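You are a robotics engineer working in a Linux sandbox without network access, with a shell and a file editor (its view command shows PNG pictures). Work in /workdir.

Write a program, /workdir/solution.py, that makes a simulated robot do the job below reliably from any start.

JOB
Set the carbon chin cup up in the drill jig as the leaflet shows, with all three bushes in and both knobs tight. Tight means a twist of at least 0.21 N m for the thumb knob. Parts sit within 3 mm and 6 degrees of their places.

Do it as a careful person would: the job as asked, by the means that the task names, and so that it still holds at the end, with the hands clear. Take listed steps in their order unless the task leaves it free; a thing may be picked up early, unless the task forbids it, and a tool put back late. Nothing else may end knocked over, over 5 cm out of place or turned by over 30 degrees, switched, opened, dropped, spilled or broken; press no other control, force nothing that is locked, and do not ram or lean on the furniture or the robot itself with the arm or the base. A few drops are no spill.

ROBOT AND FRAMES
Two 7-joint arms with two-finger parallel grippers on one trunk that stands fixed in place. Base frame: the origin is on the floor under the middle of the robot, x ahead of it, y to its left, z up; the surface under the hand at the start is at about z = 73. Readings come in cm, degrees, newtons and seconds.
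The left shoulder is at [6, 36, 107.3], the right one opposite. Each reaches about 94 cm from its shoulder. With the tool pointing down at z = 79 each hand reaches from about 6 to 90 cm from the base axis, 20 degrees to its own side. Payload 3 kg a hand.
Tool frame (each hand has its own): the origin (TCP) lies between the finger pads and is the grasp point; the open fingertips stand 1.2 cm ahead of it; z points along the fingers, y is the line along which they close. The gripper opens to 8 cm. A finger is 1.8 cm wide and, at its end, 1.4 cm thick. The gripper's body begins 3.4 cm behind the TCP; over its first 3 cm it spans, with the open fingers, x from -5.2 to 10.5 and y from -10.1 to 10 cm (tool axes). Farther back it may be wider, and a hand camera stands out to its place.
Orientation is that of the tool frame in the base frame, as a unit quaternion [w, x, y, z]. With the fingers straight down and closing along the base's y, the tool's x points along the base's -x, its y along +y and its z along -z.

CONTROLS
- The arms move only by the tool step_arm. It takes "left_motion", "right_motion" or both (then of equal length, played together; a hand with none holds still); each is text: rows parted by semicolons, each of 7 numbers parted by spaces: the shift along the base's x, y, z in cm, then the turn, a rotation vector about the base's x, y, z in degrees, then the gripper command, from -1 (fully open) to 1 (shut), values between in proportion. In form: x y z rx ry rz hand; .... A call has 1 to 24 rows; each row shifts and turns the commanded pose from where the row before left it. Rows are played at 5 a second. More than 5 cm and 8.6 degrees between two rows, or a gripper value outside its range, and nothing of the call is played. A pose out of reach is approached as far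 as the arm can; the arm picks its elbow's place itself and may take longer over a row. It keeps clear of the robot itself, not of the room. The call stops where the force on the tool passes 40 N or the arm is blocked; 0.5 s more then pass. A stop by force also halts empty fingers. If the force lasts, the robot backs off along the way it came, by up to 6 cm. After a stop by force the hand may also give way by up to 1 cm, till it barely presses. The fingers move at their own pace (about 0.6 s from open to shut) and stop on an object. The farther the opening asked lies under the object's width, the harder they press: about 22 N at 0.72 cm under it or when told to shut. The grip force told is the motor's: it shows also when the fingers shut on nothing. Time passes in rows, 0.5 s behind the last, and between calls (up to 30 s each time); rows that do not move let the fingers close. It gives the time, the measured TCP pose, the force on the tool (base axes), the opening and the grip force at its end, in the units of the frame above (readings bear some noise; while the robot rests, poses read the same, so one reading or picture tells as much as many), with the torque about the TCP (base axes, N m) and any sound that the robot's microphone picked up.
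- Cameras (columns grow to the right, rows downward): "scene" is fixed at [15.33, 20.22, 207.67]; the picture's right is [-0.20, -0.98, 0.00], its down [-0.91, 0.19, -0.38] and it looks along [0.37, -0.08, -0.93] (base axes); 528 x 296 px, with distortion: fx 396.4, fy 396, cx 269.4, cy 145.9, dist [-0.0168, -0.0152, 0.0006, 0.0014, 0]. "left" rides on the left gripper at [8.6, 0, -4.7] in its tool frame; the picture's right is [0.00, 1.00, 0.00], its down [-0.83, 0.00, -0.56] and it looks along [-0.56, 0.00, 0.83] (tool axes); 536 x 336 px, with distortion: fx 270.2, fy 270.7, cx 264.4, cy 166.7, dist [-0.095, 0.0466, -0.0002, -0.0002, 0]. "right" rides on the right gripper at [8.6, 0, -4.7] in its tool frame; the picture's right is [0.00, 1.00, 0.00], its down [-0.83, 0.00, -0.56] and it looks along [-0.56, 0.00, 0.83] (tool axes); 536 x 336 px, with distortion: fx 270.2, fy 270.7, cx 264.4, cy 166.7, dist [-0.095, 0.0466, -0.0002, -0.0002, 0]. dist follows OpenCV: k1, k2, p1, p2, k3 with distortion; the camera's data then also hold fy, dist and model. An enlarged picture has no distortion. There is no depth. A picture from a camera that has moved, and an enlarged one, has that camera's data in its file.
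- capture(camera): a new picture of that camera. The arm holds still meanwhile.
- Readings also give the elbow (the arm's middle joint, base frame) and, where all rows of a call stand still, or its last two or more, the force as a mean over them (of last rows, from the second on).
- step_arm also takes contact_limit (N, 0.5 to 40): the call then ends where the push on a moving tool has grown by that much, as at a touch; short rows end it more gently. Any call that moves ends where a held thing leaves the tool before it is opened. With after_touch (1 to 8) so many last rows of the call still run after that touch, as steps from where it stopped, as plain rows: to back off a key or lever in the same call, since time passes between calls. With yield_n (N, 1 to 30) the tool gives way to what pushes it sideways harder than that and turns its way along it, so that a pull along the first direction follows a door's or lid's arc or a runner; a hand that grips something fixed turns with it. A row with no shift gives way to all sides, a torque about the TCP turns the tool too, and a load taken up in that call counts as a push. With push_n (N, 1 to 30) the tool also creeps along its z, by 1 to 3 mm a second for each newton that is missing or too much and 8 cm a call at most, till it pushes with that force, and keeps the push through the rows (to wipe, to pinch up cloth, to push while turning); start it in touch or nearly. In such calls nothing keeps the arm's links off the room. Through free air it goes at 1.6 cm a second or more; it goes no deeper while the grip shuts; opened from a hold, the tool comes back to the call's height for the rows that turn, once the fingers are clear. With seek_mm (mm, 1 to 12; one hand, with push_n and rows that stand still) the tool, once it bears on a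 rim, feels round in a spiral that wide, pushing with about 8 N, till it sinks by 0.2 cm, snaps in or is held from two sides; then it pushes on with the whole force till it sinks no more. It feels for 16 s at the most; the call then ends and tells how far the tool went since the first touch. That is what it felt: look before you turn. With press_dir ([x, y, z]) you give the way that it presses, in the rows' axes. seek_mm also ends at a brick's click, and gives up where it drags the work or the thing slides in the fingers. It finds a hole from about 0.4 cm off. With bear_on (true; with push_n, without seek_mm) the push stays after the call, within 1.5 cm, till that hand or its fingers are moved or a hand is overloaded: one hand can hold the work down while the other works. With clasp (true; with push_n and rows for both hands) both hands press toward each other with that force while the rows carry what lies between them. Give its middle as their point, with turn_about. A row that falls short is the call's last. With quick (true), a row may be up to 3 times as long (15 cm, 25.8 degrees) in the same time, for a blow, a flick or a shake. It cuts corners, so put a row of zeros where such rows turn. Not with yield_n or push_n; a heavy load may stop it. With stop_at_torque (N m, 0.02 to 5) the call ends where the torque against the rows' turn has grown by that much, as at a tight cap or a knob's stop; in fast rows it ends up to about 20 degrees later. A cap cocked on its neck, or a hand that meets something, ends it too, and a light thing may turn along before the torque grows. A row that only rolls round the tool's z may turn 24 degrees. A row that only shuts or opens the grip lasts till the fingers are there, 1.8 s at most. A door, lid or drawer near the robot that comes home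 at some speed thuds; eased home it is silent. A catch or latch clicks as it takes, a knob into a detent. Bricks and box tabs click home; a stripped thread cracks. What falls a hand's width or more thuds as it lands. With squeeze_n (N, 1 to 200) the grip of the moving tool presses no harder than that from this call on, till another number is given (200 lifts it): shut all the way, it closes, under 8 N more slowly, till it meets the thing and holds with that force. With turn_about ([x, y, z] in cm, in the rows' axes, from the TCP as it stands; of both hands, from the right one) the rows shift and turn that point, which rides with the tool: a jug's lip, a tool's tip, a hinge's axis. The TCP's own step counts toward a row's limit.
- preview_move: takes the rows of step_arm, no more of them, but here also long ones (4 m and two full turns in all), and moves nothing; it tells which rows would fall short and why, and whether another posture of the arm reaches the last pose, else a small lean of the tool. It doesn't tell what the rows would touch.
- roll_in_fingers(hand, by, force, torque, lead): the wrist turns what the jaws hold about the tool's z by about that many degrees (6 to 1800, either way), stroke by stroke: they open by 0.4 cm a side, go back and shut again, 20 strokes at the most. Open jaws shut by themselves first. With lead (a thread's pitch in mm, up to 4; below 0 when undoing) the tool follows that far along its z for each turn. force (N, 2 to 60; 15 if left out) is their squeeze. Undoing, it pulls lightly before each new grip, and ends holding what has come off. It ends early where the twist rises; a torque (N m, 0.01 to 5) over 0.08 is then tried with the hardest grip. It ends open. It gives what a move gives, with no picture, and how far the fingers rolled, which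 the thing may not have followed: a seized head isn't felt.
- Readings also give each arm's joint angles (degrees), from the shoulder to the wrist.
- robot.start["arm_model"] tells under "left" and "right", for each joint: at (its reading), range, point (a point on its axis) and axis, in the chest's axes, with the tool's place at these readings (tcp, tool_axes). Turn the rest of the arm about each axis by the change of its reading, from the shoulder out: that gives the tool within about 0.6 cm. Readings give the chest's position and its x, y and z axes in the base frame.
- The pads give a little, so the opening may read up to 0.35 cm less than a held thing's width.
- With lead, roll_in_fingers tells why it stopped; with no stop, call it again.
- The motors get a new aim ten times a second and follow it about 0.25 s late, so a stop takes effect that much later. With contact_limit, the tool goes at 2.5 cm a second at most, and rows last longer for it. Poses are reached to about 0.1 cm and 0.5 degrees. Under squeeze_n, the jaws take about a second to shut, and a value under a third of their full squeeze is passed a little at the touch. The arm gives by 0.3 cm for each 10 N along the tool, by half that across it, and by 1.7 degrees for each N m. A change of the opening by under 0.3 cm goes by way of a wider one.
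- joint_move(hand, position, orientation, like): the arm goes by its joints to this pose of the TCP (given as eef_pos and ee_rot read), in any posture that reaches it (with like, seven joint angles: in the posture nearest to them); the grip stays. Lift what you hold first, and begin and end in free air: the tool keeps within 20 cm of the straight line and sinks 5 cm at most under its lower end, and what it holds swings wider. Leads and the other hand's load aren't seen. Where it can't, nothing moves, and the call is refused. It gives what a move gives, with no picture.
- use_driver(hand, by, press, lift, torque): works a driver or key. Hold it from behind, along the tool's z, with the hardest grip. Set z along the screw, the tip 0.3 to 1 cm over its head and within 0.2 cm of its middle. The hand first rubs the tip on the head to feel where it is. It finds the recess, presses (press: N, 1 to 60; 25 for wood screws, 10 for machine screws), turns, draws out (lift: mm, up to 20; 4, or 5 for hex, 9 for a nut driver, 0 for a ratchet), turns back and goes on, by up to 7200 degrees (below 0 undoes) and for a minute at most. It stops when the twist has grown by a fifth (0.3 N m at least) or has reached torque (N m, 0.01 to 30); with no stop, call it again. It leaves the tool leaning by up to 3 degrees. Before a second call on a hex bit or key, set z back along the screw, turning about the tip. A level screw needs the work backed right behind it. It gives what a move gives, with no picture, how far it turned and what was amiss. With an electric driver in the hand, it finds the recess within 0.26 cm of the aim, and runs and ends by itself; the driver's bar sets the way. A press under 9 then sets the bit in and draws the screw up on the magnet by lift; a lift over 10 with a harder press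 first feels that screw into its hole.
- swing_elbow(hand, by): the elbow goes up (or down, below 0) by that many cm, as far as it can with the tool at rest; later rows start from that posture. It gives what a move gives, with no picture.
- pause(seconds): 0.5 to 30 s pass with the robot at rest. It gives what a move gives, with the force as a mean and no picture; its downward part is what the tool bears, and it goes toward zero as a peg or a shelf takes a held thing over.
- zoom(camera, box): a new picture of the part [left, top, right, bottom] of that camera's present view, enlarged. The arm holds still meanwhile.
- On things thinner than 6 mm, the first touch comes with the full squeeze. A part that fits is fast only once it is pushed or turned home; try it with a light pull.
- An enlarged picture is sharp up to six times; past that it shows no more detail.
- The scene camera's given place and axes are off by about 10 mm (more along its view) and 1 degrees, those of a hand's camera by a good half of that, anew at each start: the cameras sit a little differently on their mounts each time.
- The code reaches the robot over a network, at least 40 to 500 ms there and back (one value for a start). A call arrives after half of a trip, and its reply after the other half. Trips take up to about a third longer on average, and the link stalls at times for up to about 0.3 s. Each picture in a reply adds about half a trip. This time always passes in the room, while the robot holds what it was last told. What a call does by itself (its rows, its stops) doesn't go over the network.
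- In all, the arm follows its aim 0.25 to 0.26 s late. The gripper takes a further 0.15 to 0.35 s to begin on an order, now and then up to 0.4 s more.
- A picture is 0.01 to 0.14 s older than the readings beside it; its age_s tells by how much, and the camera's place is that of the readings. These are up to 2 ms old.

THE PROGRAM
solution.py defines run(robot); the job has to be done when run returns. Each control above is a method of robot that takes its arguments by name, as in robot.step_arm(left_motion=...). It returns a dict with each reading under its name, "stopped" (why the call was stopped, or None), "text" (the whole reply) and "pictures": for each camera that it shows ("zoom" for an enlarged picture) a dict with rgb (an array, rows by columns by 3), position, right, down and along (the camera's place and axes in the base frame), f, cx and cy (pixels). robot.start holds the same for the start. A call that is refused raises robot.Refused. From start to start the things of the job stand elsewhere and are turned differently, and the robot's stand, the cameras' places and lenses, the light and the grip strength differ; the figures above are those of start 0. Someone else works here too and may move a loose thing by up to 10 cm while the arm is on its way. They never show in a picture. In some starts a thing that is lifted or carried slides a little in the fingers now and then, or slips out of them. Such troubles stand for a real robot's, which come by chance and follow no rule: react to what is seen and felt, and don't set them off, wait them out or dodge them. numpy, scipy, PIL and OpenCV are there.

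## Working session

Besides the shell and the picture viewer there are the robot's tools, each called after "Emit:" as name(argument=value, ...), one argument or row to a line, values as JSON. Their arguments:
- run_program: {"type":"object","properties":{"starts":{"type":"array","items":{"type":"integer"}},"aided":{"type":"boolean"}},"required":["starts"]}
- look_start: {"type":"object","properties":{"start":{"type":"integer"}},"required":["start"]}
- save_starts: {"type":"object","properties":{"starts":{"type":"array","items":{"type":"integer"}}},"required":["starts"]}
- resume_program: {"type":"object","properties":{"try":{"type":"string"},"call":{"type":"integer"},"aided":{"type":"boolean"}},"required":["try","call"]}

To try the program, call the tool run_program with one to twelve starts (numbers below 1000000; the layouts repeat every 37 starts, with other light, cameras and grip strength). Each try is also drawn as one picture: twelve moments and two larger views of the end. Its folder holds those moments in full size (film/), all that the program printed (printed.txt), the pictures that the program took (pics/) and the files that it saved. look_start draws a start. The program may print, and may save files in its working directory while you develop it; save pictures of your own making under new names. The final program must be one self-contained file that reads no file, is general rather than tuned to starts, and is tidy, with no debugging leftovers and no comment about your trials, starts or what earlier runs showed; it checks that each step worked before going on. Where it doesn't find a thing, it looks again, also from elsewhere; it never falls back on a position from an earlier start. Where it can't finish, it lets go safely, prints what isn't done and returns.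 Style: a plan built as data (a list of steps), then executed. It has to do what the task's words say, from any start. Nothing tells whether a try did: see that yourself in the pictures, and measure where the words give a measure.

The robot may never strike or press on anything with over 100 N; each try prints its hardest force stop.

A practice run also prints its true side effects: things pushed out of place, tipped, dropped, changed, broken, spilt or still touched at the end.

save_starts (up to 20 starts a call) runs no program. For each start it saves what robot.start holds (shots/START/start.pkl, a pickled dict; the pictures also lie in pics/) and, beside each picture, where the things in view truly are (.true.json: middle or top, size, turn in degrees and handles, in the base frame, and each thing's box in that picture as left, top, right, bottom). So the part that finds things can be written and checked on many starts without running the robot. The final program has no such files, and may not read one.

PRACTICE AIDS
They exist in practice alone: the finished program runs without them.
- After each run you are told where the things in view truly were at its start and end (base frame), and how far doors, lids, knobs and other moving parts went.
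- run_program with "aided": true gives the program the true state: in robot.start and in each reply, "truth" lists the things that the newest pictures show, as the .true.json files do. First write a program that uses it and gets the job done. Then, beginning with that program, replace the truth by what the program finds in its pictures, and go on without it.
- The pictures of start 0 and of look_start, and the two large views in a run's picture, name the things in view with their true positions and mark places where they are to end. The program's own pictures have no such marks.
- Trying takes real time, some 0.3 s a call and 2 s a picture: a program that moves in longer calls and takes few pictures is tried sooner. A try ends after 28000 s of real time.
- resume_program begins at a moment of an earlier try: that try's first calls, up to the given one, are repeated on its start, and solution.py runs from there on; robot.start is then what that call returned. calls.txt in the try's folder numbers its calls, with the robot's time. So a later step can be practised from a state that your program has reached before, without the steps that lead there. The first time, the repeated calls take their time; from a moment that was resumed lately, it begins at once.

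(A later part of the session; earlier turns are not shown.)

Emit:
run_program(
  starts=[32,33,34,35,36],
  aided=false,
)

```text
start 32: the program ran to its end; ended at 1331 s after 495 calls; force stops 0; side effects: none; picture: runs/025_start32/film.png
truly, at the start (base frame, cm): dowel pin middle [57.8, 25.6, 75.8], turned -77.0 degrees; dowel pin middle [78.6, 21.2, 75.8], turned 100.0 degrees; green form middle [70.6, 25.6, 76.1], turned -112.0 degrees; carbon chin cup middle [49.4, 13.0, 75.5], turned 154.0 degrees; drill template middle [48.6, -21.8, 74.2], turned 90.0 degrees; red drill bush middle [57.4, -33.9, 75.2], turned -148.0 degrees; yellow drill bush middle [66.9, -32.1, 75.2], turned -71.0 degrees; red drill bush middle [53.6, -4.4, 75.2], turned 41.0 degrees; thumb knob middle [73.9, -1.4, 75.1], turned 97.0 degrees; thumb knob middle [75.9, -6.8, 75.1], turned -148.0 degrees; drill jig base middle [64.3, 2.0, 78.7], turned -90.0 degrees; drill jig kit board middle [65.8, 2.0, 74.2], turned -90.0 degrees
truly, at the end (base frame, cm): dowel pin middle [64.1, 8.4, 76.5], turned -122.0 degrees; dowel pin middle [64.1, -4.4, 76.5], turned 70.0 degrees; green form middle [64.1, 2.0, 78.2], turned -90.0 degrees; carbon chin cup middle [64.1, 2.0, 79.2], turned 89.0 degrees; drill template middle [64.2, 2.0, 81.6], turned 90.0 degrees; red drill bush middle [64.2, -0.7, 82.2], turned -159.0 degrees; yellow drill bush middle [64.2, 2.0, 82.2], turned -54.0 degrees; red drill bush middle [64.2, 4.7, 82.2], turned -18.0 degrees; thumb knob middle [64.2, 11.8, 83.3], turned -170.0 degrees; thumb knob middle [64.1, -7.8, 83.3], turned 122.0 degrees
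done: jig found
done: left dowel pin into the base
done: right dowel pin into the base
done: form over the pins
done: chin cup on the form
done: template on the posts
done: left red bush into the template
done: yellow bush into the template
done: right red bush into the template
done: left knob on its stud
done: left knob run down
the knob took a twist of 0.34 N m
done: left knob tight
done: right knob on its stud
done: right knob run down
the knob took a twist of 0.34 N m
done: right knob tight
done: whole jig checked

start 33: the program ran to its end; ended at 1467 s after 534 calls; force stops 0; side effects: none; picture: runs/025_start33/film.png
truly, at the start (base frame, cm): dowel pin middle [73.1, 15.3, 75.8], turned -131.0 degrees; dowel pin middle [76.8, 26.3, 75.8], turned 124.0 degrees; green form middle [70.5, 46.1, 76.1], turned -114.0 degrees; carbon chin cup middle [57.8, 49.3, 75.5], turned -10.0 degrees; drill template middle [77.2, -12.5, 74.6], turned 164.0 degrees; red drill bush middle [46.9, 13.3, 74.2], turned -74.0 degrees; yellow drill bush middle [67.6, 2.3, 75.2], turned 124.0 degrees; red drill bush middle [63.2, -0.6, 75.2], turned 106.0 degrees; thumb knob middle [52.6, 23.8, 75.1], turned -129.0 degrees; thumb knob middle [47.8, -14.5, 74.1], turned -4.0 degrees; drill jig base middle [64.3, 17.0, 78.7], turned -90.0 degrees; drill jig kit board middle [65.8, 17.0, 74.2], turned -90.0 degrees; drill jig leaflet middle [94.3, 34.4, 86.3], turned -92.0 degrees
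truly, at the end (base frame, cm): dowel pin middle [64.2, 23.4, 76.5], turned -144.0 degrees; dowel pin middle [64.2, 10.6, 76.5], turned 19.0 degrees; green form middle [64.3, 17.0, 78.2], turned -90.0 degrees; carbon chin cup middle [64.2, 16.9, 79.2], turned -90.0 degrees; drill template middle [64.2, 17.0, 81.6], turned -90.0 degrees; red drill bush middle [64.3, 19.7, 82.2], turned -113.0 degrees; yellow drill bush middle [64.2, 17.0, 82.2], turned 153.0 degrees; red drill bush middle [64.2, 14.3, 82.2], turned 92.0 degrees; thumb knob middle [64.3, 26.8, 83.3], turned -172.0 degrees; thumb knob middle [64.2, 7.2, 83.3], turned 83.0 degrees
done: jig found
done: left dowel pin into the base
done: right dowel pin into the base
done: form over the pins
done: chin cup on the form
template on the posts: the drill template left the fingers
done: template on the posts
done: left red bush into the template
done: yellow bush into the template
done: right red bush into the template
done: left knob on its stud
done: left knob run down
the knob took a twist of 0.36 N m
done: left knob tight
done: right knob on its stud
done: right knob run down
the knob took a twist of 0.36 N m
done: right knob tight
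done: whole jig checked

start 34: the program ran to its end; ended at 1200 s after 491 calls; force stops 0; side effects: none; picture: runs/025_start34/film.png
truly, at the start (base frame, cm): dowel pin middle [50.9, 36.9, 75.8], turned -15.0 degrees; dowel pin middle [50.8, -2.9, 75.8], turned -86.0 degrees; green form middle [73.1, 37.2, 76.1], turned -107.0 degrees; carbon chin cup middle [75.0, 22.1, 75.5], turned 153.0 degrees; drill template middle [68.2, -36.4, 74.5], turned -170.0 degrees; red drill bush middle [46.0, -25.2, 74.2], turned -168.0 degrees; yellow drill bush middle [71.5, -17.3, 75.2], turned -36.0 degrees; red drill bush middle [53.4, -9.1, 75.2], turned -97.0 degrees; thumb knob middle [62.8, -18.5, 75.1], turned 57.0 degrees; thumb knob middle [69.7, -28.3, 75.1], turned -69.0 degrees; drill jig base middle [64.3, 2.0, 78.7], turned -90.0 degrees; drill jig kit board middle [65.8, 2.0, 74.2], turned -90.0 degrees
truly, at the end (base frame, cm): dowel pin middle [64.3, -4.4, 76.5], turned 31.0 degrees; dowel pin middle [64.3, 8.4, 76.5], turned -86.0 degrees; green form middle [64.4, 2.0, 78.2], turned -90.0 degrees; carbon chin cup middle [64.4, 2.0, 79.2], turned 90.0 degrees; drill template middle [64.3, 2.0, 81.6], turned -90.0 degrees; red drill bush middle [64.2, -0.7, 82.2], turned -169.0 degrees; yellow drill bush middle [64.3, 2.1, 82.2], turned 8.0 degrees; red drill bush middle [64.3, 4.7, 82.2], turned -41.0 degrees; thumb knob middle [64.3, 11.8, 83.3], turned -27.0 degrees; thumb knob middle [64.3, -7.8, 83.3], turned -96.0 degrees
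done: jig found
done: left dowel pin into the base
done: right dowel pin into the base
done: form over the pins
done: chin cup on the form
done: template on the posts
done: left red bush into the template
done: yellow bush into the template
done: right red bush into the template
done: left knob on its stud
done: left knob run down
the knob took a twist of 0.33 N m
done: left knob tight
done: right knob on its stud
done: right knob run down
the knob took a twist of 0.34 N m
done: right knob tight
done: whole jig checked

start 35: the program ran to its end; ended at 1146 s after 447 calls; force stops 0; side effects: none; picture: runs/025_start35/film.png
truly, at the start (base frame, cm): dowel pin middle [73.0, 12.1, 75.8], turned 66.0 degrees; dowel pin middle [74.6, 26.0, 75.8], turned -110.0 degrees; green form middle [69.5, 44.7, 76.1], turned -102.0 degrees; carbon chin cup middle [51.6, 14.1, 75.5], turned -83.0 degrees; drill template middle [76.3, -17.5, 74.6], turned -90.0 degrees; red drill bush middle [81.0, -23.0, 75.2], turned 106.0 degrees; yellow drill bush middle [70.0, -15.1, 75.2], turned -33.0 degrees; red drill bush middle [64.8, -27.2, 75.2], turned 50.0 degrees; thumb knob middle [51.8, -4.4, 75.1], turned -80.0 degrees; thumb knob middle [69.8, -9.4, 75.1], turned -47.0 degrees; drill jig base middle [64.3, 7.0, 78.7], turned -90.0 degrees; drill jig kit board middle [65.8, 7.0, 74.2], turned -90.0 degrees
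truly, at the end (base frame, cm): dowel pin middle [64.2, 13.4, 76.5], turned 66.0 degrees; dowel pin middle [64.2, 0.6, 76.5], turned -125.0 degrees; green form middle [64.2, 7.0, 78.2], turned -90.0 degrees; carbon chin cup middle [64.2, 7.0, 79.2], turned -90.0 degrees; drill template middle [64.2, 7.0, 81.6], turned -90.0 degrees; red drill bush middle [64.1, 9.7, 82.2], turned -163.0 degrees; yellow drill bush middle [64.1, 7.0, 82.2], turned 11.0 degrees; red drill bush middle [64.2, 4.3, 82.2], turned 96.0 degrees; thumb knob middle [64.2, 16.8, 83.3], turned -97.0 degrees; thumb knob middle [64.2, -2.8, 83.3], turned -60.0 degrees
done: jig found
done: left dowel pin into the base
done: right dowel pin into the base
done: form over the pins
done: chin cup on the form
done: template on the posts
done: left red bush into the template
done: yellow bush into the template
done: right red bush into the template
done: left knob on its stud
done: left knob run down
the knob took a twist of 0.36 N m
done: left knob tight
done: right knob on its stud
done: right knob run down
the knob took a twist of 0.34 N m
done: right knob tight
done: whole jig checked

start 36: the program ran to its end; ended at 1210 s after 448 calls; force stops 0; side effects: none; picture: runs/025_start36/film.png
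truly, at the start (base frame, cm): dowel pin middle [61.1, 18.6, 75.8], turned 27.0 degrees; dowel pin middle [79.3, 14.1, 75.8], turned -89.0 degrees; green form middle [64.2, 49.7, 76.1], turned -179.0 degrees; carbon chin cup middle [76.0, 46.7, 75.5], turned -89.0 degrees; drill template middle [81.3, -12.5, 74.6], turned -90.0 degrees; red drill bush middle [58.0, 21.1, 75.2], turned 0.0 degrees; yellow drill bush middle [89.1, -9.9, 74.2], turned -5.0 degrees; red drill bush middle [76.2, -4.7, 75.2], turned 129.0 degrees; thumb knob middle [75.7, -19.7, 75.1], turned 38.0 degrees; thumb knob middle [70.1, -27.1, 74.2], turned 91.0 degrees; drill jig base middle [69.3, 12.0, 78.7], turned -90.0 degrees; drill jig kit board middle [70.8, 12.0, 74.2], turned -90.0 degrees
truly, at the end (base frame, cm): dowel pin middle [69.3, 18.4, 76.5], turned -3.0 degrees; dowel pin middle [69.3, 5.6, 76.5], turned 149.0 degrees; green form middle [69.3, 12.1, 78.2], turned 90.0 degrees; carbon chin cup middle [69.4, 12.0, 79.2], turned -89.0 degrees; drill template middle [69.3, 12.0, 81.6], turned -90.0 degrees; red drill bush middle [69.3, 14.7, 82.2], turned -45.0 degrees; yellow drill bush middle [69.3, 12.0, 82.2], turned 54.0 degrees; red drill bush middle [69.3, 9.3, 82.2], turned -171.0 degrees; thumb knob middle [69.3, 21.8, 83.3], turned -28.0 degrees; thumb knob middle [69.3, 2.2, 83.3], turned -171.0 degrees
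done: jig found
done: left dowel pin into the base
done: right dowel pin into the base
done: form over the pins
done: chin cup on the form
done: template on the posts
done: left red bush into the template
done: yellow bush into the template
done: right red bush into the template
done: left knob on its stud
done: left knob run down
the knob took a twist of 0.35 N m
done: left knob tight
done: right knob on its stud
done: right knob run down
the knob took a twist of 0.33 N m
done: right knob tight
done: whole jig checked
```

```bash
cd /workdir; md5sum solution.py runs/025_start36/solution.py; cat > dev/ends.py <<'E'
import sys,glob,json,cv2,numpy as np
ims=[]
for r in sys.argv[2:]:
    fs=sorted(glob.glob(f'runs/{r}/pics/*_zoom.png'), key=lambda f:int(f.split('/')[-1].split('_')[0]))
    im=cv2.resize(cv2.imread(fs[-2]),(402,252))
    cv2.putText(im,r,(5,20),0,0.6,(0,255,255),2); ims.append(im)
while len(ims)%4: ims.append(np.zeros_like(ims[0]))
cv2.imwrite(sys.argv[1],np.vstack([np.hstack(ims[k:k+4]) for k in range(0,len(ims),4)]))
E
dev/py dev/ends.py /tmp/ends.png 024_start{27,28,29,30,31} 025_start{32,33,34,35,36}
```

```text
b492282c9e469073ce71ed11d46e4b73  solution.py
b492282c9e469073ce71ed11d46e4b73  runs/025_start36/solution.py
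```

View /tmp/ends.png

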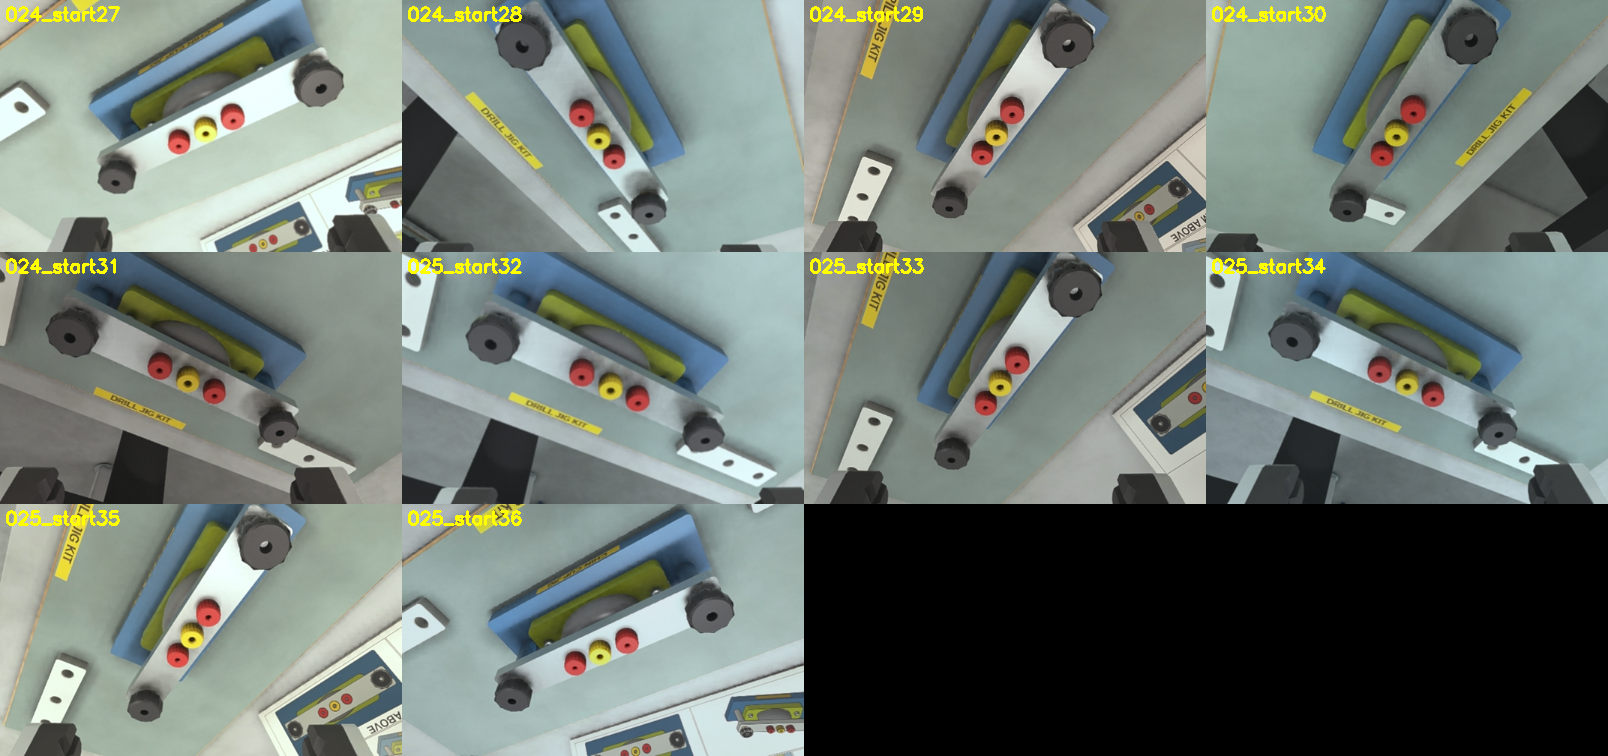

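Emit:
run_program(
  starts=[74,75,76,77,78,79,80],
  aided=false,
)

```text
start 74: the program ran to its end; ended at 1475 s after 508 calls; force stops 0; side effects: none; picture: runs/026_start74/film.png
truly, at the start (base frame, cm): dowel pin middle [75.8, 17.2, 75.8], turned -167.0 degrees; dowel pin middle [71.0, 11.4, 75.8], turned -171.0 degrees; green form middle [68.9, 44.3, 76.1], turned 126.0 degrees; carbon chin cup middle [51.7, 45.1, 75.5], turned -131.0 degrees; drill template middle [80.1, -12.1, 74.4], turned 159.0 degrees; red drill bush middle [63.8, -5.0, 75.2], turned 138.0 degrees; yellow drill bush middle [55.4, -16.2, 75.2], turned 137.0 degrees; red drill bush middle [47.4, 19.2, 75.2], turned -70.0 degrees; thumb knob middle [46.5, -27.1, 74.2], turned -81.0 degrees; thumb knob middle [45.5, -6.8, 75.1], turned 50.0 degrees; drill jig base middle [59.3, 12.0, 78.7], turned -90.0 degrees; drill jig kit board middle [60.8, 12.0, 74.2], turned -90.0 degrees; drill jig leaflet middle [91.1, 18.5, 86.3], turned -93.0 degrees
truly, at the end (base frame, cm): dowel pin middle [59.3, 5.6, 76.5], turned 89.0 degrees; dowel pin middle [59.2, 18.4, 76.5], turned 175.0 degrees; green form middle [59.3, 12.0, 78.2], turned 90.0 degrees; carbon chin cup middle [59.2, 12.0, 79.2], turned 91.0 degrees; drill template middle [59.2, 12.0, 81.6], turned -90.0 degrees; red drill bush middle [59.2, 9.3, 82.2], turned 154.0 degrees; yellow drill bush middle [59.2, 12.0, 82.2], turned -132.0 degrees; red drill bush middle [59.3, 14.7, 82.2], turned -114.0 degrees; thumb knob middle [59.2, 2.2, 83.3], turned -164.0 degrees; thumb knob middle [59.2, 21.8, 83.3], turned 122.0 degrees
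done: jig found
done: left dowel pin into the base
done: right dowel pin into the base
form over the pins: the green form left the fingers
done: form over the pins
done: chin cup on the form
done: template on the posts
done: left red bush into the template
done: yellow bush into the template
done: right red bush into the template
done: left knob on its stud
done: left knob run down
the knob took a twist of 0.35 N m
done: left knob tight
done: right knob on its stud
done: right knob run down
the knob took a twist of 0.36 N m
done: right knob tight
done: whole jig checked

start 75: the program ran to its end; ended at 1401 s after 490 calls; force stops 0; side effects: none; picture: runs/026_start75/film.png
truly, at the start (base frame, cm): dowel pin middle [55.1, 2.0, 75.8], turned 57.0 degrees; dowel pin middle [53.8, -12.6, 75.8], turned -36.0 degrees; green form middle [77.2, 32.4, 76.1], turned 171.0 degrees; carbon chin cup middle [72.9, 20.4, 75.5], turned -168.0 degrees; drill template middle [71.0, -24.2, 74.6], turned 175.0 degrees; red drill bush middle [71.1, -30.5, 75.2], turned 124.0 degrees; yellow drill bush middle [56.5, -1.6, 75.2], turned 89.0 degrees; red drill bush middle [68.0, -34.8, 75.2], turned -46.0 degrees; thumb knob middle [56.1, -43.4, 74.1], turned 117.0 degrees; thumb knob middle [47.0, -36.4, 74.1], turned 16.0 degrees; drill jig base middle [64.3, -3.0, 78.7], turned -90.0 degrees; drill jig kit board middle [65.8, -3.0, 74.2], turned -90.0 degrees
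truly, at the end (base frame, cm): dowel pin middle [64.3, 3.4, 76.5], turned 88.0 degrees; dowel pin middle [64.3, -9.4, 76.5], turned -7.0 degrees; green form middle [64.3, -3.0, 78.2], turned 90.0 degrees; carbon chin cup middle [64.2, -3.0, 79.2], turned 90.0 degrees; drill template middle [64.3, -3.0, 81.6], turned -90.0 degrees; red drill bush middle [64.3, -0.3, 82.2], turned 165.0 degrees; yellow drill bush middle [64.3, -3.0, 82.2], turned 14.0 degrees; red drill bush middle [64.3, -5.7, 82.2], turned -2.0 degrees; thumb knob middle [64.3, -12.8, 83.3], turned 46.0 degrees; thumb knob middle [64.2, 6.8, 83.3], turned 117.0 degrees
done: jig found
done: left dowel pin into the base
done: right dowel pin into the base
done: form over the pins
done: chin cup on the form
done: template on the posts
done: left red bush into the template
done: yellow bush into the template
done: right red bush into the template
done: left knob on its stud
done: left knob run down
the knob took a twist of 0.34 N m
done: left knob tight
done: right knob on its stud
done: right knob run down
the knob took a twist of 0.36 N m
done: right knob tight
done: whole jig checked

start 76: the program ran to its end; ended at 1317 s after 520 calls; force stops 0; side effects: none; picture: runs/026_start76/film.png
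truly, at the start (base frame, cm): dowel pin middle [50.6, 35.5, 75.8], turned 100.0 degrees; dowel pin middle [52.2, 17.6, 75.8], turned 154.0 degrees; green form middle [68.3, 48.1, 76.1], turned 2.0 degrees; carbon chin cup middle [71.2, 38.6, 75.5], turned 180.0 degrees; drill template middle [68.1, -15.5, 74.6], turned -86.0 degrees; red drill bush middle [55.3, -32.7, 73.9], turned -163.0 degrees; yellow drill bush middle [72.3, 8.3, 75.2], turned -116.0 degrees; red drill bush middle [48.2, -25.0, 75.2], turned 121.0 degrees; thumb knob middle [43.6, 14.5, 74.2], turned 146.0 degrees; thumb knob middle [75.1, -18.6, 75.1], turned -85.0 degrees; drill jig base middle [59.3, 12.0, 78.7], turned -90.0 degrees; drill jig kit board middle [60.8, 12.0, 74.2], turned -90.0 degrees
truly, at the end (base frame, cm): dowel pin middle [59.3, 5.6, 76.5], turned 145.0 degrees; dowel pin middle [59.3, 18.4, 76.5], turned 94.0 degrees; green form middle [59.3, 12.1, 78.2], turned -90.0 degrees; carbon chin cup middle [59.3, 12.1, 79.2], turned 91.0 degrees; drill template middle [59.3, 12.0, 81.6], turned -90.0 degrees; red drill bush middle [59.4, 9.4, 82.2], turned -103.0 degrees; yellow drill bush middle [59.3, 12.1, 82.2], turned -114.0 degrees; red drill bush middle [59.3, 14.7, 82.2], turned 91.0 degrees; thumb knob middle [59.3, 21.8, 83.3], turned -26.0 degrees; thumb knob middle [59.3, 2.2, 83.3], turned -98.0 degrees
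done: jig found
done: left dowel pin into the base
done: right dowel pin into the base
done: form over the pins
done: chin cup on the form
done: template on the posts
done: left red bush into the template
done: yellow bush into the template
done: right red bush into the template
left knob on its stud: the thumb knob left the fingers
done: left knob on its stud
done: left knob run down
the knob took a twist of 0.38 N m
done: left knob tight
done: right knob on its stud
done: right knob run down
the knob took a twist of 0.35 N m
done: right knob tight
done: whole jig checked

start 77: the program ran to its end; ended at 1424 s after 611 calls; force stops 0; side effects: none; picture: runs/026_start77/film.png
truly, at the start (base frame, cm): dowel pin middle [82.7, 29.5, 75.8], turned 88.0 degrees; dowel pin middle [55.4, 28.7, 75.8], turned -34.0 degrees; green form middle [74.4, 44.3, 76.1], turned -84.0 degrees; carbon chin cup middle [60.2, 36.6, 75.5], turned 26.0 degrees; drill template middle [75.9, -19.8, 74.6], turned 99.0 degrees; red drill bush middle [58.4, -33.6, 74.2], turned 50.0 degrees; yellow drill bush middle [52.0, -11.1, 73.9], turned -63.0 degrees; red drill bush middle [53.9, -5.7, 74.2], turned 91.0 degrees; thumb knob middle [55.4, -28.4, 75.1], turned 42.0 degrees; thumb knob middle [67.4, -32.1, 74.2], turned 104.0 degrees; drill jig base middle [69.3, 7.0, 78.7], turned -90.0 degrees; drill jig kit board middle [70.8, 7.0, 74.2], turned -90.0 degrees
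truly, at the end (base frame, cm): dowel pin middle [69.3, 0.6, 76.5], turned 63.0 degrees; dowel pin middle [69.3, 13.4, 76.5], turned -68.0 degrees; green form middle [69.3, 7.0, 78.2], turned -90.0 degrees; carbon chin cup middle [69.2, 7.0, 79.2], turned -90.0 degrees; drill template middle [69.2, 7.0, 81.6], turned 90.0 degrees; red drill bush middle [69.2, 4.3, 82.2], turned 3.0 degrees; yellow drill bush middle [69.3, 7.0, 82.2], turned -77.0 degrees; red drill bush middle [69.2, 9.7, 82.2], turned 105.0 degrees; thumb knob middle [69.2, 16.8, 83.3], turned -29.0 degrees; thumb knob middle [69.3, -2.8, 83.3], turned 163.0 degrees
done: jig found
done: left dowel pin into the base
done: right dowel pin into the base
done: form over the pins
done: chin cup on the form
done: template on the posts
done: left red bush into the template
yellow bush into the template: the yellow bush left the fingers
done: yellow bush into the template
done: right red bush into the template
left knob on its stud: the fingers missed the thumb knob
left knob on its stud: the thumb knob is not where it was seen
done: left knob on its stud
done: left knob run down
the knob took a twist of 0.38 N m
done: left knob tight
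done: right knob on its stud
done: right knob run down
the knob took a twist of 0.36 N m
done: right knob tight
done: whole jig checked

start 78: the program ran to its end; ended at 1212 s after 511 calls; force stops 0; side effects: none; picture: runs/026_start78/film.png
truly, at the start (base frame, cm): dowel pin middle [55.1, 29.6, 75.8], turned -99.0 degrees; dowel pin middle [56.3, 18.6, 75.8], turned -100.0 degrees; green form middle [75.7, 12.9, 76.1], turned 73.0 degrees; carbon chin cup middle [48.2, 4.7, 75.2], turned 109.0 degrees; drill template middle [82.4, -29.2, 74.6], turned -164.0 degrees; red drill bush middle [55.1, -3.1, 75.2], turned 21.0 degrees; yellow drill bush middle [62.2, -38.6, 75.2], turned 28.0 degrees; red drill bush middle [58.4, -43.1, 74.2], turned 117.0 degrees; thumb knob middle [77.2, -20.8, 75.1], turned 97.0 degrees; thumb knob middle [66.7, -20.6, 75.1], turned -148.0 degrees; drill jig base middle [64.3, -3.0, 78.7], turned -90.0 degrees; drill jig kit board middle [65.8, -3.0, 74.2], turned -90.0 degrees; drill jig leaflet middle [97.0, 5.9, 86.3], turned -99.0 degrees
truly, at the end (base frame, cm): dowel pin middle [64.3, 3.4, 76.5], turned -146.0 degrees; dowel pin middle [64.3, -9.4, 76.5], turned -11.0 degrees; green form middle [64.3, -3.0, 78.2], turned 90.0 degrees; carbon chin cup middle [64.2, -3.0, 79.2], turned 89.0 degrees; drill template middle [64.2, -3.0, 81.6], turned -90.0 degrees; red drill bush middle [64.2, -0.3, 82.2], turned -39.0 degrees; yellow drill bush middle [64.2, -3.0, 82.2], turned 57.0 degrees; red drill bush middle [64.2, -5.7, 82.2], turned 103.0 degrees; thumb knob middle [64.3, -12.8, 83.3], turned 82.0 degrees; thumb knob middle [64.2, 6.8, 83.3], turned -170.0 degrees
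done: jig found
done: left dowel pin into the base
done: right dowel pin into the base
done: form over the pins
done: chin cup on the form
done: template on the posts
done: left red bush into the template
yellow bush into the template: the yellow bush has moved
yellow bush into the template: the yellow bush is not where it was seen
done: yellow bush into the template
done: right red bush into the template
done: left knob on its stud
done: left knob run down
the knob took a twist of 0.37 N m
done: left knob tight
done: right knob on its stud
done: right knob run down
the knob took a twist of 0.34 N m
done: right knob tight
done: whole jig checked

start 79: the program ran to its end; ended at 1373 s after 449 calls; force stops 0; side effects: none; picture: runs/026_start79/film.png
truly, at the start (base frame, cm): dowel pin middle [51.3, 19.2, 75.8], turned -57.0 degrees; green form middle [76.8, 33.6, 76.1], turned 86.0 degrees; carbon chin cup middle [47.8, 27.1, 75.1], turned -91.0 degrees; drill template middle [72.4, -16.1, 74.6], turned 12.0 degrees; red drill bush middle [76.7, 18.7, 75.2], turned -68.0 degrees; yellow drill bush middle [59.2, -23.3, 75.2], turned 178.0 degrees; red drill bush middle [59.3, -5.6, 75.2], turned -13.0 degrees; thumb knob middle [73.3, 7.9, 75.1], turned 146.0 degrees; thumb knob middle [65.4, -27.1, 74.2], turned -39.0 degrees; drill jig base middle [64.3, 12.0, 78.7], turned -90.0 degrees; drill jig kit board middle [65.8, 12.0, 74.2], turned -90.0 degrees
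truly, at the end (base frame, cm): dowel pin middle [64.3, 5.6, 76.5], turned -140.0 degrees; dowel pin middle [64.3, 18.4, 76.5], turned -85.0 degrees; green form middle [64.3, 12.0, 78.2], turned 90.0 degrees; carbon chin cup middle [64.2, 12.1, 79.2], turned -89.0 degrees; drill template middle [64.3, 12.0, 81.6], turned 90.0 degrees; red drill bush middle [64.3, 14.7, 82.2], turned -68.0 degrees; yellow drill bush middle [64.3, 12.0, 82.2], turned 118.0 degrees; red drill bush middle [64.3, 9.3, 82.2], turned 91.0 degrees; thumb knob middle [64.2, 21.8, 83.3], turned -134.0 degrees; thumb knob middle [64.3, 2.2, 83.3], turned -59.0 degrees
done: jig found
done: left dowel pin into the base
done: right dowel pin into the base
done: form over the pins
done: chin cup on the form
done: template on the posts
done: left red bush into the template
done: yellow bush into the template
done: right red bush into the template
done: left knob on its stud
done: left knob run down
the knob took a twist of 0.34 N m
done: left knob tight
done: right knob on its stud
done: right knob run down
the knob took a twist of 0.33 N m
done: right knob tight
done: whole jig checked

start 80: the program ran to its end; ended at 1194 s after 459 calls; force stops 0; side effects: none; picture: runs/026_start80/film.png
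truly, at the start (base frame, cm): dowel pin middle [54.9, 18.7, 75.8], turned -43.0 degrees; dowel pin middle [77.7, -6.3, 75.8], turned 69.0 degrees; green form middle [81.7, 16.5, 76.1], turned 73.0 degrees; carbon chin cup middle [71.7, 31.5, 75.5], turned 24.0 degrees; drill template middle [84.3, -28.3, 74.6], turned 36.0 degrees; red drill bush middle [58.2, -13.3, 75.2], turned -72.0 degrees; yellow drill bush middle [64.5, -23.0, 75.2], turned 36.0 degrees; red drill bush middle [56.8, -34.7, 75.2], turned 109.0 degrees; thumb knob middle [60.5, -7.4, 75.1], turned 76.0 degrees; thumb knob middle [82.5, -2.9, 75.1], turned 136.0 degrees; drill jig base middle [69.3, 2.0, 78.7], turned -90.0 degrees; drill jig kit board middle [70.8, 2.0, 74.2], turned -90.0 degrees
truly, at the end (base frame, cm): dowel pin middle [69.2, -4.4, 76.5], turned -164.0 degrees; dowel pin middle [69.3, 8.4, 76.5], turned 68.0 degrees; green form middle [69.3, 2.0, 78.2], turned 90.0 degrees; carbon chin cup middle [69.3, 1.9, 79.2], turned -90.0 degrees; drill template middle [69.3, 2.0, 81.6], turned 90.0 degrees; red drill bush middle [69.3, 4.7, 82.2], turned -58.0 degrees; yellow drill bush middle [69.3, 1.9, 82.2], turned 126.0 degrees; red drill bush middle [69.2, -0.7, 82.2], turned 139.0 degrees; thumb knob middle [69.2, -7.8, 83.3], turned 79.0 degrees; thumb knob middle [69.3, 11.8, 83.3], turned 118.0 degrees
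done: jig found
done: left dowel pin into the base
done: right dowel pin into the base
done: form over the pins
done: chin cup on the form
done: template on the posts
done: left red bush into the template
done: yellow bush into the template
done: right red bush into the template
done: left knob on its stud
done: left knob run down
the knob took a twist of 0.37 N m
done: left knob tight
done: right knob on its stud
done: right knob run down
the knob took a twist of 0.38 N m
done: right knob tight
done: whole jig checked
```

Emit:
run_program(
  starts=[81,82,83,85,87,89,91],
  aided=false,
)

```text
start 81: the program ran to its end; ended at 1583 s after 641 calls; force stops 0; side effects: none; picture: runs/027_start81/film.png
truly, at the start (base frame, cm): dowel pin middle [40.2, 20.9, 75.8], turned 88.0 degrees; dowel pin middle [63.7, -13.3, 75.8], turned -67.0 degrees; green form middle [65.0, 13.7, 76.1], turned 3.0 degrees; carbon chin cup middle [64.4, 28.4, 75.5], turned -124.0 degrees; drill template middle [66.7, -37.7, 74.6], turned 177.0 degrees; red drill bush middle [68.3, 2.8, 75.2], turned -108.0 degrees; yellow drill bush middle [46.7, -17.0, 75.2], turned 61.0 degrees; red drill bush middle [37.8, -33.0, 74.2], turned -45.0 degrees; thumb knob middle [38.7, -6.3, 74.2], turned 63.0 degrees; thumb knob middle [47.4, -40.3, 75.1], turned 6.0 degrees; drill jig base middle [54.3, -3.0, 78.7], turned -90.0 degrees; drill jig kit board middle [55.8, -3.0, 74.2], turned -90.0 degrees; drill jig leaflet middle [88.8, -5.9, 86.3], turned -76.0 degrees
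truly, at the end (base frame, cm): dowel pin middle [54.2, -9.4, 76.5], turned 160.0 degrees; dowel pin middle [54.2, 3.4, 76.5], turned -50.0 degrees; green form middle [54.2, -3.0, 78.2], turned -90.0 degrees; carbon chin cup middle [54.2, -3.0, 79.2], turned -90.0 degrees; drill template middle [54.2, -3.0, 81.6], turned -90.0 degrees; red drill bush middle [54.2, -0.3, 82.2], turned -110.0 degrees; yellow drill bush middle [54.2, -3.0, 82.2], turned 107.0 degrees; red drill bush middle [54.2, -5.7, 82.2], turned 15.0 degrees; thumb knob middle [54.2, 6.8, 83.3], turned 45.0 degrees; thumb knob middle [54.2, -12.8, 83.3], turned 46.0 degrees
done: jig found
left dowel pin into the base: the dowel pin left the fingers
left dowel pin into the base: the dowel pin left the fingers
done: left dowel pin into the base
right dowel pin into the base: the dowel pin left the fingers
done: right dowel pin into the base
done: form over the pins
done: chin cup on the form
done: template on the posts
done: left red bush into the template
done: yellow bush into the template
done: right red bush into the template
done: left knob on its stud
done: left knob run down
the knob took a twist of 0.34 N m
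done: left knob tight
right knob on its stud: the thumb knob left the fingers
done: right knob on its stud
done: right knob run down
the knob took a twist of 0.34 N m
done: right knob tight
done: whole jig checked

start 82: the program ran to its end; ended at 1330 s after 484 calls; force stops 0; side effects: none; picture: runs/027_start82/film.png
truly, at the start (base frame, cm): dowel pin middle [83.7, 31.9, 75.8], turned 21.0 degrees; dowel pin middle [50.7, 20.5, 74.8], turned 168.0 degrees; green form middle [77.9, 43.2, 76.1], turned -154.0 degrees; carbon chin cup middle [53.6, 8.2, 75.2], turned -86.0 degrees; drill template middle [85.9, -21.1, 74.6], turned 172.0 degrees; red drill bush middle [78.3, 14.4, 75.2], turned -160.0 degrees; yellow drill bush middle [66.0, -22.8, 75.2], turned -105.0 degrees; red drill bush middle [56.7, -0.4, 75.2], turned 127.0 degrees; thumb knob middle [71.1, -16.7, 75.1], turned 91.0 degrees; thumb knob middle [54.9, -9.0, 75.1], turned -133.0 degrees; drill jig base middle [69.3, 7.0, 78.7], turned -90.0 degrees; drill jig kit board middle [70.8, 7.0, 74.2], turned -90.0 degrees
truly, at the end (base frame, cm): dowel pin middle [69.3, 0.6, 76.5], turned -23.0 degrees; dowel pin middle [69.3, 13.4, 76.5], turned 140.0 degrees; green form middle [69.3, 7.0, 78.2], turned -90.0 degrees; carbon chin cup middle [69.3, 7.0, 79.2], turned -90.0 degrees; drill template middle [69.3, 7.0, 81.6], turned -90.0 degrees; red drill bush middle [69.3, 9.6, 82.2], turned -84.0 degrees; yellow drill bush middle [69.3, 7.0, 82.2], turned -31.0 degrees; red drill bush middle [69.3, 4.2, 82.2], turned 126.0 degrees; thumb knob middle [69.3, -2.8, 83.3], turned 27.0 degrees; thumb knob middle [69.3, 16.8, 83.3], turned -134.0 degrees
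done: jig found
done: left dowel pin into the base
done: right dowel pin into the base
done: form over the pins
done: chin cup on the form
done: template on the posts
done: left red bush into the template
done: yellow bush into the template
done: right red bush into the template
done: left knob on its stud
done: left knob run down
the knob took a twist of 0.34 N m
done: left knob tight
done: right knob on its stud
done: right knob run down
the knob took a twist of 0.33 N m
done: right knob tight
done: whole jig checked

start 83: the program ran to its end; ended at 1381 s after 531 calls; force stops 0; side effects: none; picture: runs/027_start83/film.png
truly, at the start (base frame, cm): dowel pin middle [61.3, 33.9, 75.8], turned -166.0 degrees; dowel pin middle [72.3, 17.7, 75.8], turned -92.0 degrees; green form middle [50.3, 31.5, 76.1], turned 175.0 degrees; carbon chin cup middle [44.4, 22.5, 75.4], turned 2.0 degrees; drill template middle [42.5, -16.9, 73.6], turned 90.0 degrees; red drill bush middle [72.3, -13.3, 75.2], turned 5.0 degrees; yellow drill bush middle [52.5, -39.5, 75.2], turned 32.0 degrees; red drill bush middle [60.8, -37.9, 75.2], turned -52.0 degrees; thumb knob middle [43.7, -36.8, 74.2], turned 139.0 degrees; thumb knob middle [75.0, -23.2, 75.1], turned 26.0 degrees; drill jig base middle [59.3, -3.0, 78.7], turned -90.0 degrees; drill jig kit board middle [60.8, -3.0, 74.2], turned -90.0 degrees; drill jig leaflet middle [92.8, 1.1, 86.3], turned -99.0 degrees
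truly, at the end (base frame, cm): dowel pin middle [59.3, -9.4, 76.5], turned -90.0 degrees; dowel pin middle [59.3, 3.4, 76.5], turned -106.0 degrees; green form middle [59.3, -2.9, 78.2], turned 90.0 degrees; carbon chin cup middle [59.4, -3.0, 79.2], turned -91.0 degrees; drill template middle [59.3, -3.0, 81.6], turned 90.0 degrees; red drill bush middle [59.3, -0.2, 82.2], turned 5.0 degrees; yellow drill bush middle [59.3, -2.9, 82.2], turned 26.0 degrees; red drill bush middle [59.2, -5.6, 82.2], turned -37.0 degrees; thumb knob middle [59.3, -12.8, 83.3], turned 158.0 degrees; thumb knob middle [59.3, 6.8, 83.3], turned 46.0 degrees
done: jig found
done: left dowel pin into the base
done: right dowel pin into the base
done: form over the pins
done: chin cup on the form
done: template on the posts
done: left red bush into the template
done: yellow bush into the template
done: right red bush into the template
done: left knob on its stud
done: left knob run down
the knob took a twist of 0.33 N m
done: left knob tight
done: right knob on its stud
done: right knob run down
the knob took a twist of 0.34 N m
done: right knob tight
done: whole jig checked

start 85: the program ran to its end; ended at 1248 s after 480 calls; force stops 0; side effects: none; picture: runs/027_start85/film.png
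truly, at the start (base frame, cm): dowel pin middle [74.5, 3.3, 75.8], turned 160.0 degrees; dowel pin middle [76.3, 26.5, 75.8], turned -101.0 degrees; green form middle [77.5, 38.8, 76.1], turned 95.0 degrees; carbon chin cup middle [48.2, 4.4, 75.2], turned -127.0 degrees; drill template middle [77.0, -26.7, 74.6], turned -104.0 degrees; red drill bush middle [46.4, -6.0, 74.2], turned 12.0 degrees; yellow drill bush middle [77.8, 0.9, 75.2], turned 1.0 degrees; red drill bush middle [50.0, -12.2, 75.2], turned -24.0 degrees; thumb knob middle [78.6, 10.8, 75.1], turned 26.0 degrees; thumb knob middle [48.7, -29.5, 74.4], turned -71.0 degrees; drill jig base middle [64.3, 7.0, 78.7], turned -90.0 degrees; drill jig kit board middle [65.8, 7.0, 74.2], turned -90.0 degrees
truly, at the end (base frame, cm): dowel pin middle [64.3, 13.4, 76.5], turned -82.0 degrees; dowel pin middle [64.3, 0.6, 76.5], turned -117.0 degrees; green form middle [64.3, 7.1, 78.2], turned 90.0 degrees; carbon chin cup middle [64.2, 7.1, 79.2], turned -90.0 degrees; drill template middle [64.3, 7.0, 81.6], turned -90.0 degrees; red drill bush middle [64.3, 9.7, 82.2], turned -18.0 degrees; yellow drill bush middle [64.2, 7.0, 82.2], turned -25.0 degrees; red drill bush middle [64.3, 4.3, 82.2], turned -7.0 degrees; thumb knob middle [64.3, 16.8, 83.3], turned -66.0 degrees; thumb knob middle [64.3, -2.8, 83.3], turned 12.0 degrees
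done: jig found
done: left dowel pin into the base
done: right dowel pin into the base
done: form over the pins
done: chin cup on the form
done: template on the posts
done: left red bush into the template
done: yellow bush into the template
done: right red bush into the template
done: left knob on its stud
done: left knob run down
the knob took a twist of 0.35 N m
done: left knob tight
done: right knob on its stud
done: right knob run down
the knob took a twist of 0.33 N m
done: right knob tight
done: whole jig checked

start 87: the program ran to its end; ended at 1444 s after 512 calls; force stops 0; side effects: none; picture: runs/027_start87/film.png
truly, at the start (base frame, cm): dowel pin middle [60.2, 23.4, 75.8], turned 81.0 degrees; dowel pin middle [50.6, -15.9, 75.8], turned -26.0 degrees; green form middle [71.0, 12.0, 76.1], turned -110.0 degrees; carbon chin cup middle [47.5, 3.5, 75.5], turned 144.0 degrees; drill template middle [78.1, -33.6, 74.4], turned -70.0 degrees; red drill bush middle [78.4, -9.6, 73.9], turned -90.0 degrees; yellow drill bush middle [67.0, -33.3, 75.2], turned 109.0 degrees; red drill bush middle [46.4, -42.8, 74.2], turned -39.0 degrees; thumb knob middle [57.9, -23.9, 75.1], turned 29.0 degrees; thumb knob middle [64.8, -23.6, 75.1], turned 134.0 degrees; drill jig base middle [59.3, -3.0, 78.7], turned -90.0 degrees; drill jig kit board middle [60.8, -3.0, 74.2], turned -90.0 degrees; drill jig leaflet middle [89.8, 2.9, 86.3], turned -89.0 degrees
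truly, at the end (base frame, cm): dowel pin middle [59.2, 3.4, 76.5], turned 54.0 degrees; dowel pin middle [59.3, -9.4, 76.5], turned 4.0 degrees; green form middle [59.3, -3.0, 78.2], turned -90.0 degrees; carbon chin cup middle [59.2, -2.9, 79.2], turned 90.0 degrees; drill template middle [59.2, -3.0, 81.6], turned -90.0 degrees; red drill bush middle [59.1, -0.3, 82.2], turned 112.0 degrees; yellow drill bush middle [59.2, -3.0, 82.2], turned 170.0 degrees; red drill bush middle [59.2, -5.7, 82.2], turned -24.0 degrees; thumb knob middle [59.2, 6.8, 83.3], turned 11.0 degrees; thumb knob middle [59.3, -12.8, 83.3], turned 83.0 degrees
done: jig found
done: left dowel pin into the base
done: right dowel pin into the base
done: form over the pins
done: chin cup on the form
done: template on the posts
done: left red bush into the template
done: yellow bush into the template
done: right red bush into the template
done: left knob on its stud
done: left knob run down
the knob took a twist of 0.33 N m
done: left knob tight
done: right knob on its stud
done: right knob run down
the knob took a twist of 0.38 N m
done: right knob tight
done: whole jig checked

start 89: the program ran to its end; ended at 1412 s after 552 calls; force stops 0; side effects: none; picture: runs/027_start89/film.png
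truly, at the start (base frame, cm): dowel pin middle [48.3, 22.9, 74.8], turned -35.0 degrees; dowel pin middle [46.6, 5.0, 74.8], turned 144.0 degrees; green form middle [58.1, 39.6, 76.1], turned 27.0 degrees; carbon chin cup middle [64.6, 27.6, 75.5], turned -95.0 degrees; drill template middle [76.3, -22.5, 74.6], turned -90.0 degrees; red drill bush middle [82.6, -22.4, 74.2], turned 135.0 degrees; yellow drill bush middle [56.2, -41.2, 74.3], turned -107.0 degrees; red drill bush middle [74.1, 3.2, 75.2], turned -89.0 degrees; thumb knob middle [51.0, 12.4, 75.1], turned -157.0 degrees; thumb knob middle [48.1, -9.8, 74.1], turned -135.0 degrees; drill jig base middle [64.3, 2.0, 78.7], turned -90.0 degrees; drill jig kit board middle [65.8, 2.0, 74.2], turned -90.0 degrees
truly, at the end (base frame, cm): dowel pin middle [64.2, -4.4, 76.5], turned 22.0 degrees; dowel pin middle [64.2, 8.4, 76.5], turned 130.0 degrees; green form middle [64.2, 2.0, 78.2], turned -90.0 degrees; carbon chin cup middle [64.1, 2.2, 79.2], turned -88.0 degrees; drill template middle [64.3, 2.0, 81.6], turned -90.0 degrees; red drill bush middle [64.3, -0.7, 82.2], turned -135.0 degrees; yellow drill bush middle [64.2, 2.0, 82.2], turned 92.0 degrees; red drill bush middle [64.2, 4.6, 82.2], turned -10.0 degrees; thumb knob middle [64.3, 11.8, 83.3], turned 154.0 degrees; thumb knob middle [64.2, -7.8, 83.3], turned 85.0 degrees
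done: jig found
done: left dowel pin into the base
done: right dowel pin into the base
done: form over the pins
chin cup on the form: the chin cup has moved
chin cup on the form: the chin cup is not where it was seen
done: chin cup on the form
done: template on the posts
done: left red bush into the template
done: yellow bush into the template
done: right red bush into the template
done: left knob on its stud
done: left knob run down
the knob took a twist of 0.33 N m
done: left knob tight
done: right knob on its stud
done: right knob run down
the knob took a twist of 0.34 N m
done: right knob tight
done: whole jig checked

start 91: the program ran to its end; ended at 1181 s after 448 calls; force stops 0; side effects: none; picture: runs/027_start91/film.png
truly, at the start (base frame, cm): dowel pin middle [68.9, 48.0, 75.8], turned 69.0 degrees; dowel pin middle [54.9, -0.9, 75.8], turned -91.0 degrees; green form middle [81.7, 47.5, 76.1], turned -96.0 degrees; carbon chin cup middle [56.3, 40.1, 75.5], turned -56.0 degrees; drill template middle [67.2, -24.1, 74.6], turned 90.0 degrees; red drill bush middle [53.9, 6.1, 74.2], turned 160.0 degrees; yellow drill bush middle [56.3, -20.5, 75.2], turned 25.0 degrees; red drill bush middle [51.9, 16.1, 74.2], turned 134.0 degrees; thumb knob middle [68.3, -4.3, 75.1], turned 37.0 degrees; thumb knob middle [52.9, -8.5, 74.6], turned -121.0 degrees; drill jig base middle [69.3, 12.0, 78.7], turned -90.0 degrees; drill jig kit board middle [70.8, 12.0, 74.2], turned -90.0 degrees
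truly, at the end (base frame, cm): dowel pin middle [69.2, 5.6, 76.5], turned 112.0 degrees; dowel pin middle [69.2, 18.4, 76.5], turned -103.0 degrees; green form middle [69.2, 12.0, 78.2], turned -90.0 degrees; carbon chin cup middle [69.1, 12.0, 79.2], turned -91.0 degrees; drill template middle [69.2, 12.0, 81.6], turned 90.0 degrees; red drill bush middle [69.2, 9.3, 82.2], turned 144.0 degrees; yellow drill bush middle [69.2, 12.0, 82.2], turned 101.0 degrees; red drill bush middle [69.2, 14.7, 82.2], turned 89.0 degrees; thumb knob middle [69.3, 21.8, 83.3], turned 11.0 degrees; thumb knob middle [69.2, 2.2, 83.3], turned 155.0 degrees
done: jig found
done: left dowel pin into the base
done: right dowel pin into the base
done: form over the pins
done: chin cup on the form
done: template on the posts
done: left red bush into the template
done: yellow bush into the template
done: right red bush into the template
done: left knob on its stud
done: left knob run down
the knob took a twist of 0.36 N m
done: left knob tight
done: right knob on its stud
done: right knob run down
the knob took a twist of 0.35 N m
done: right knob tight
done: whole jig checked
```

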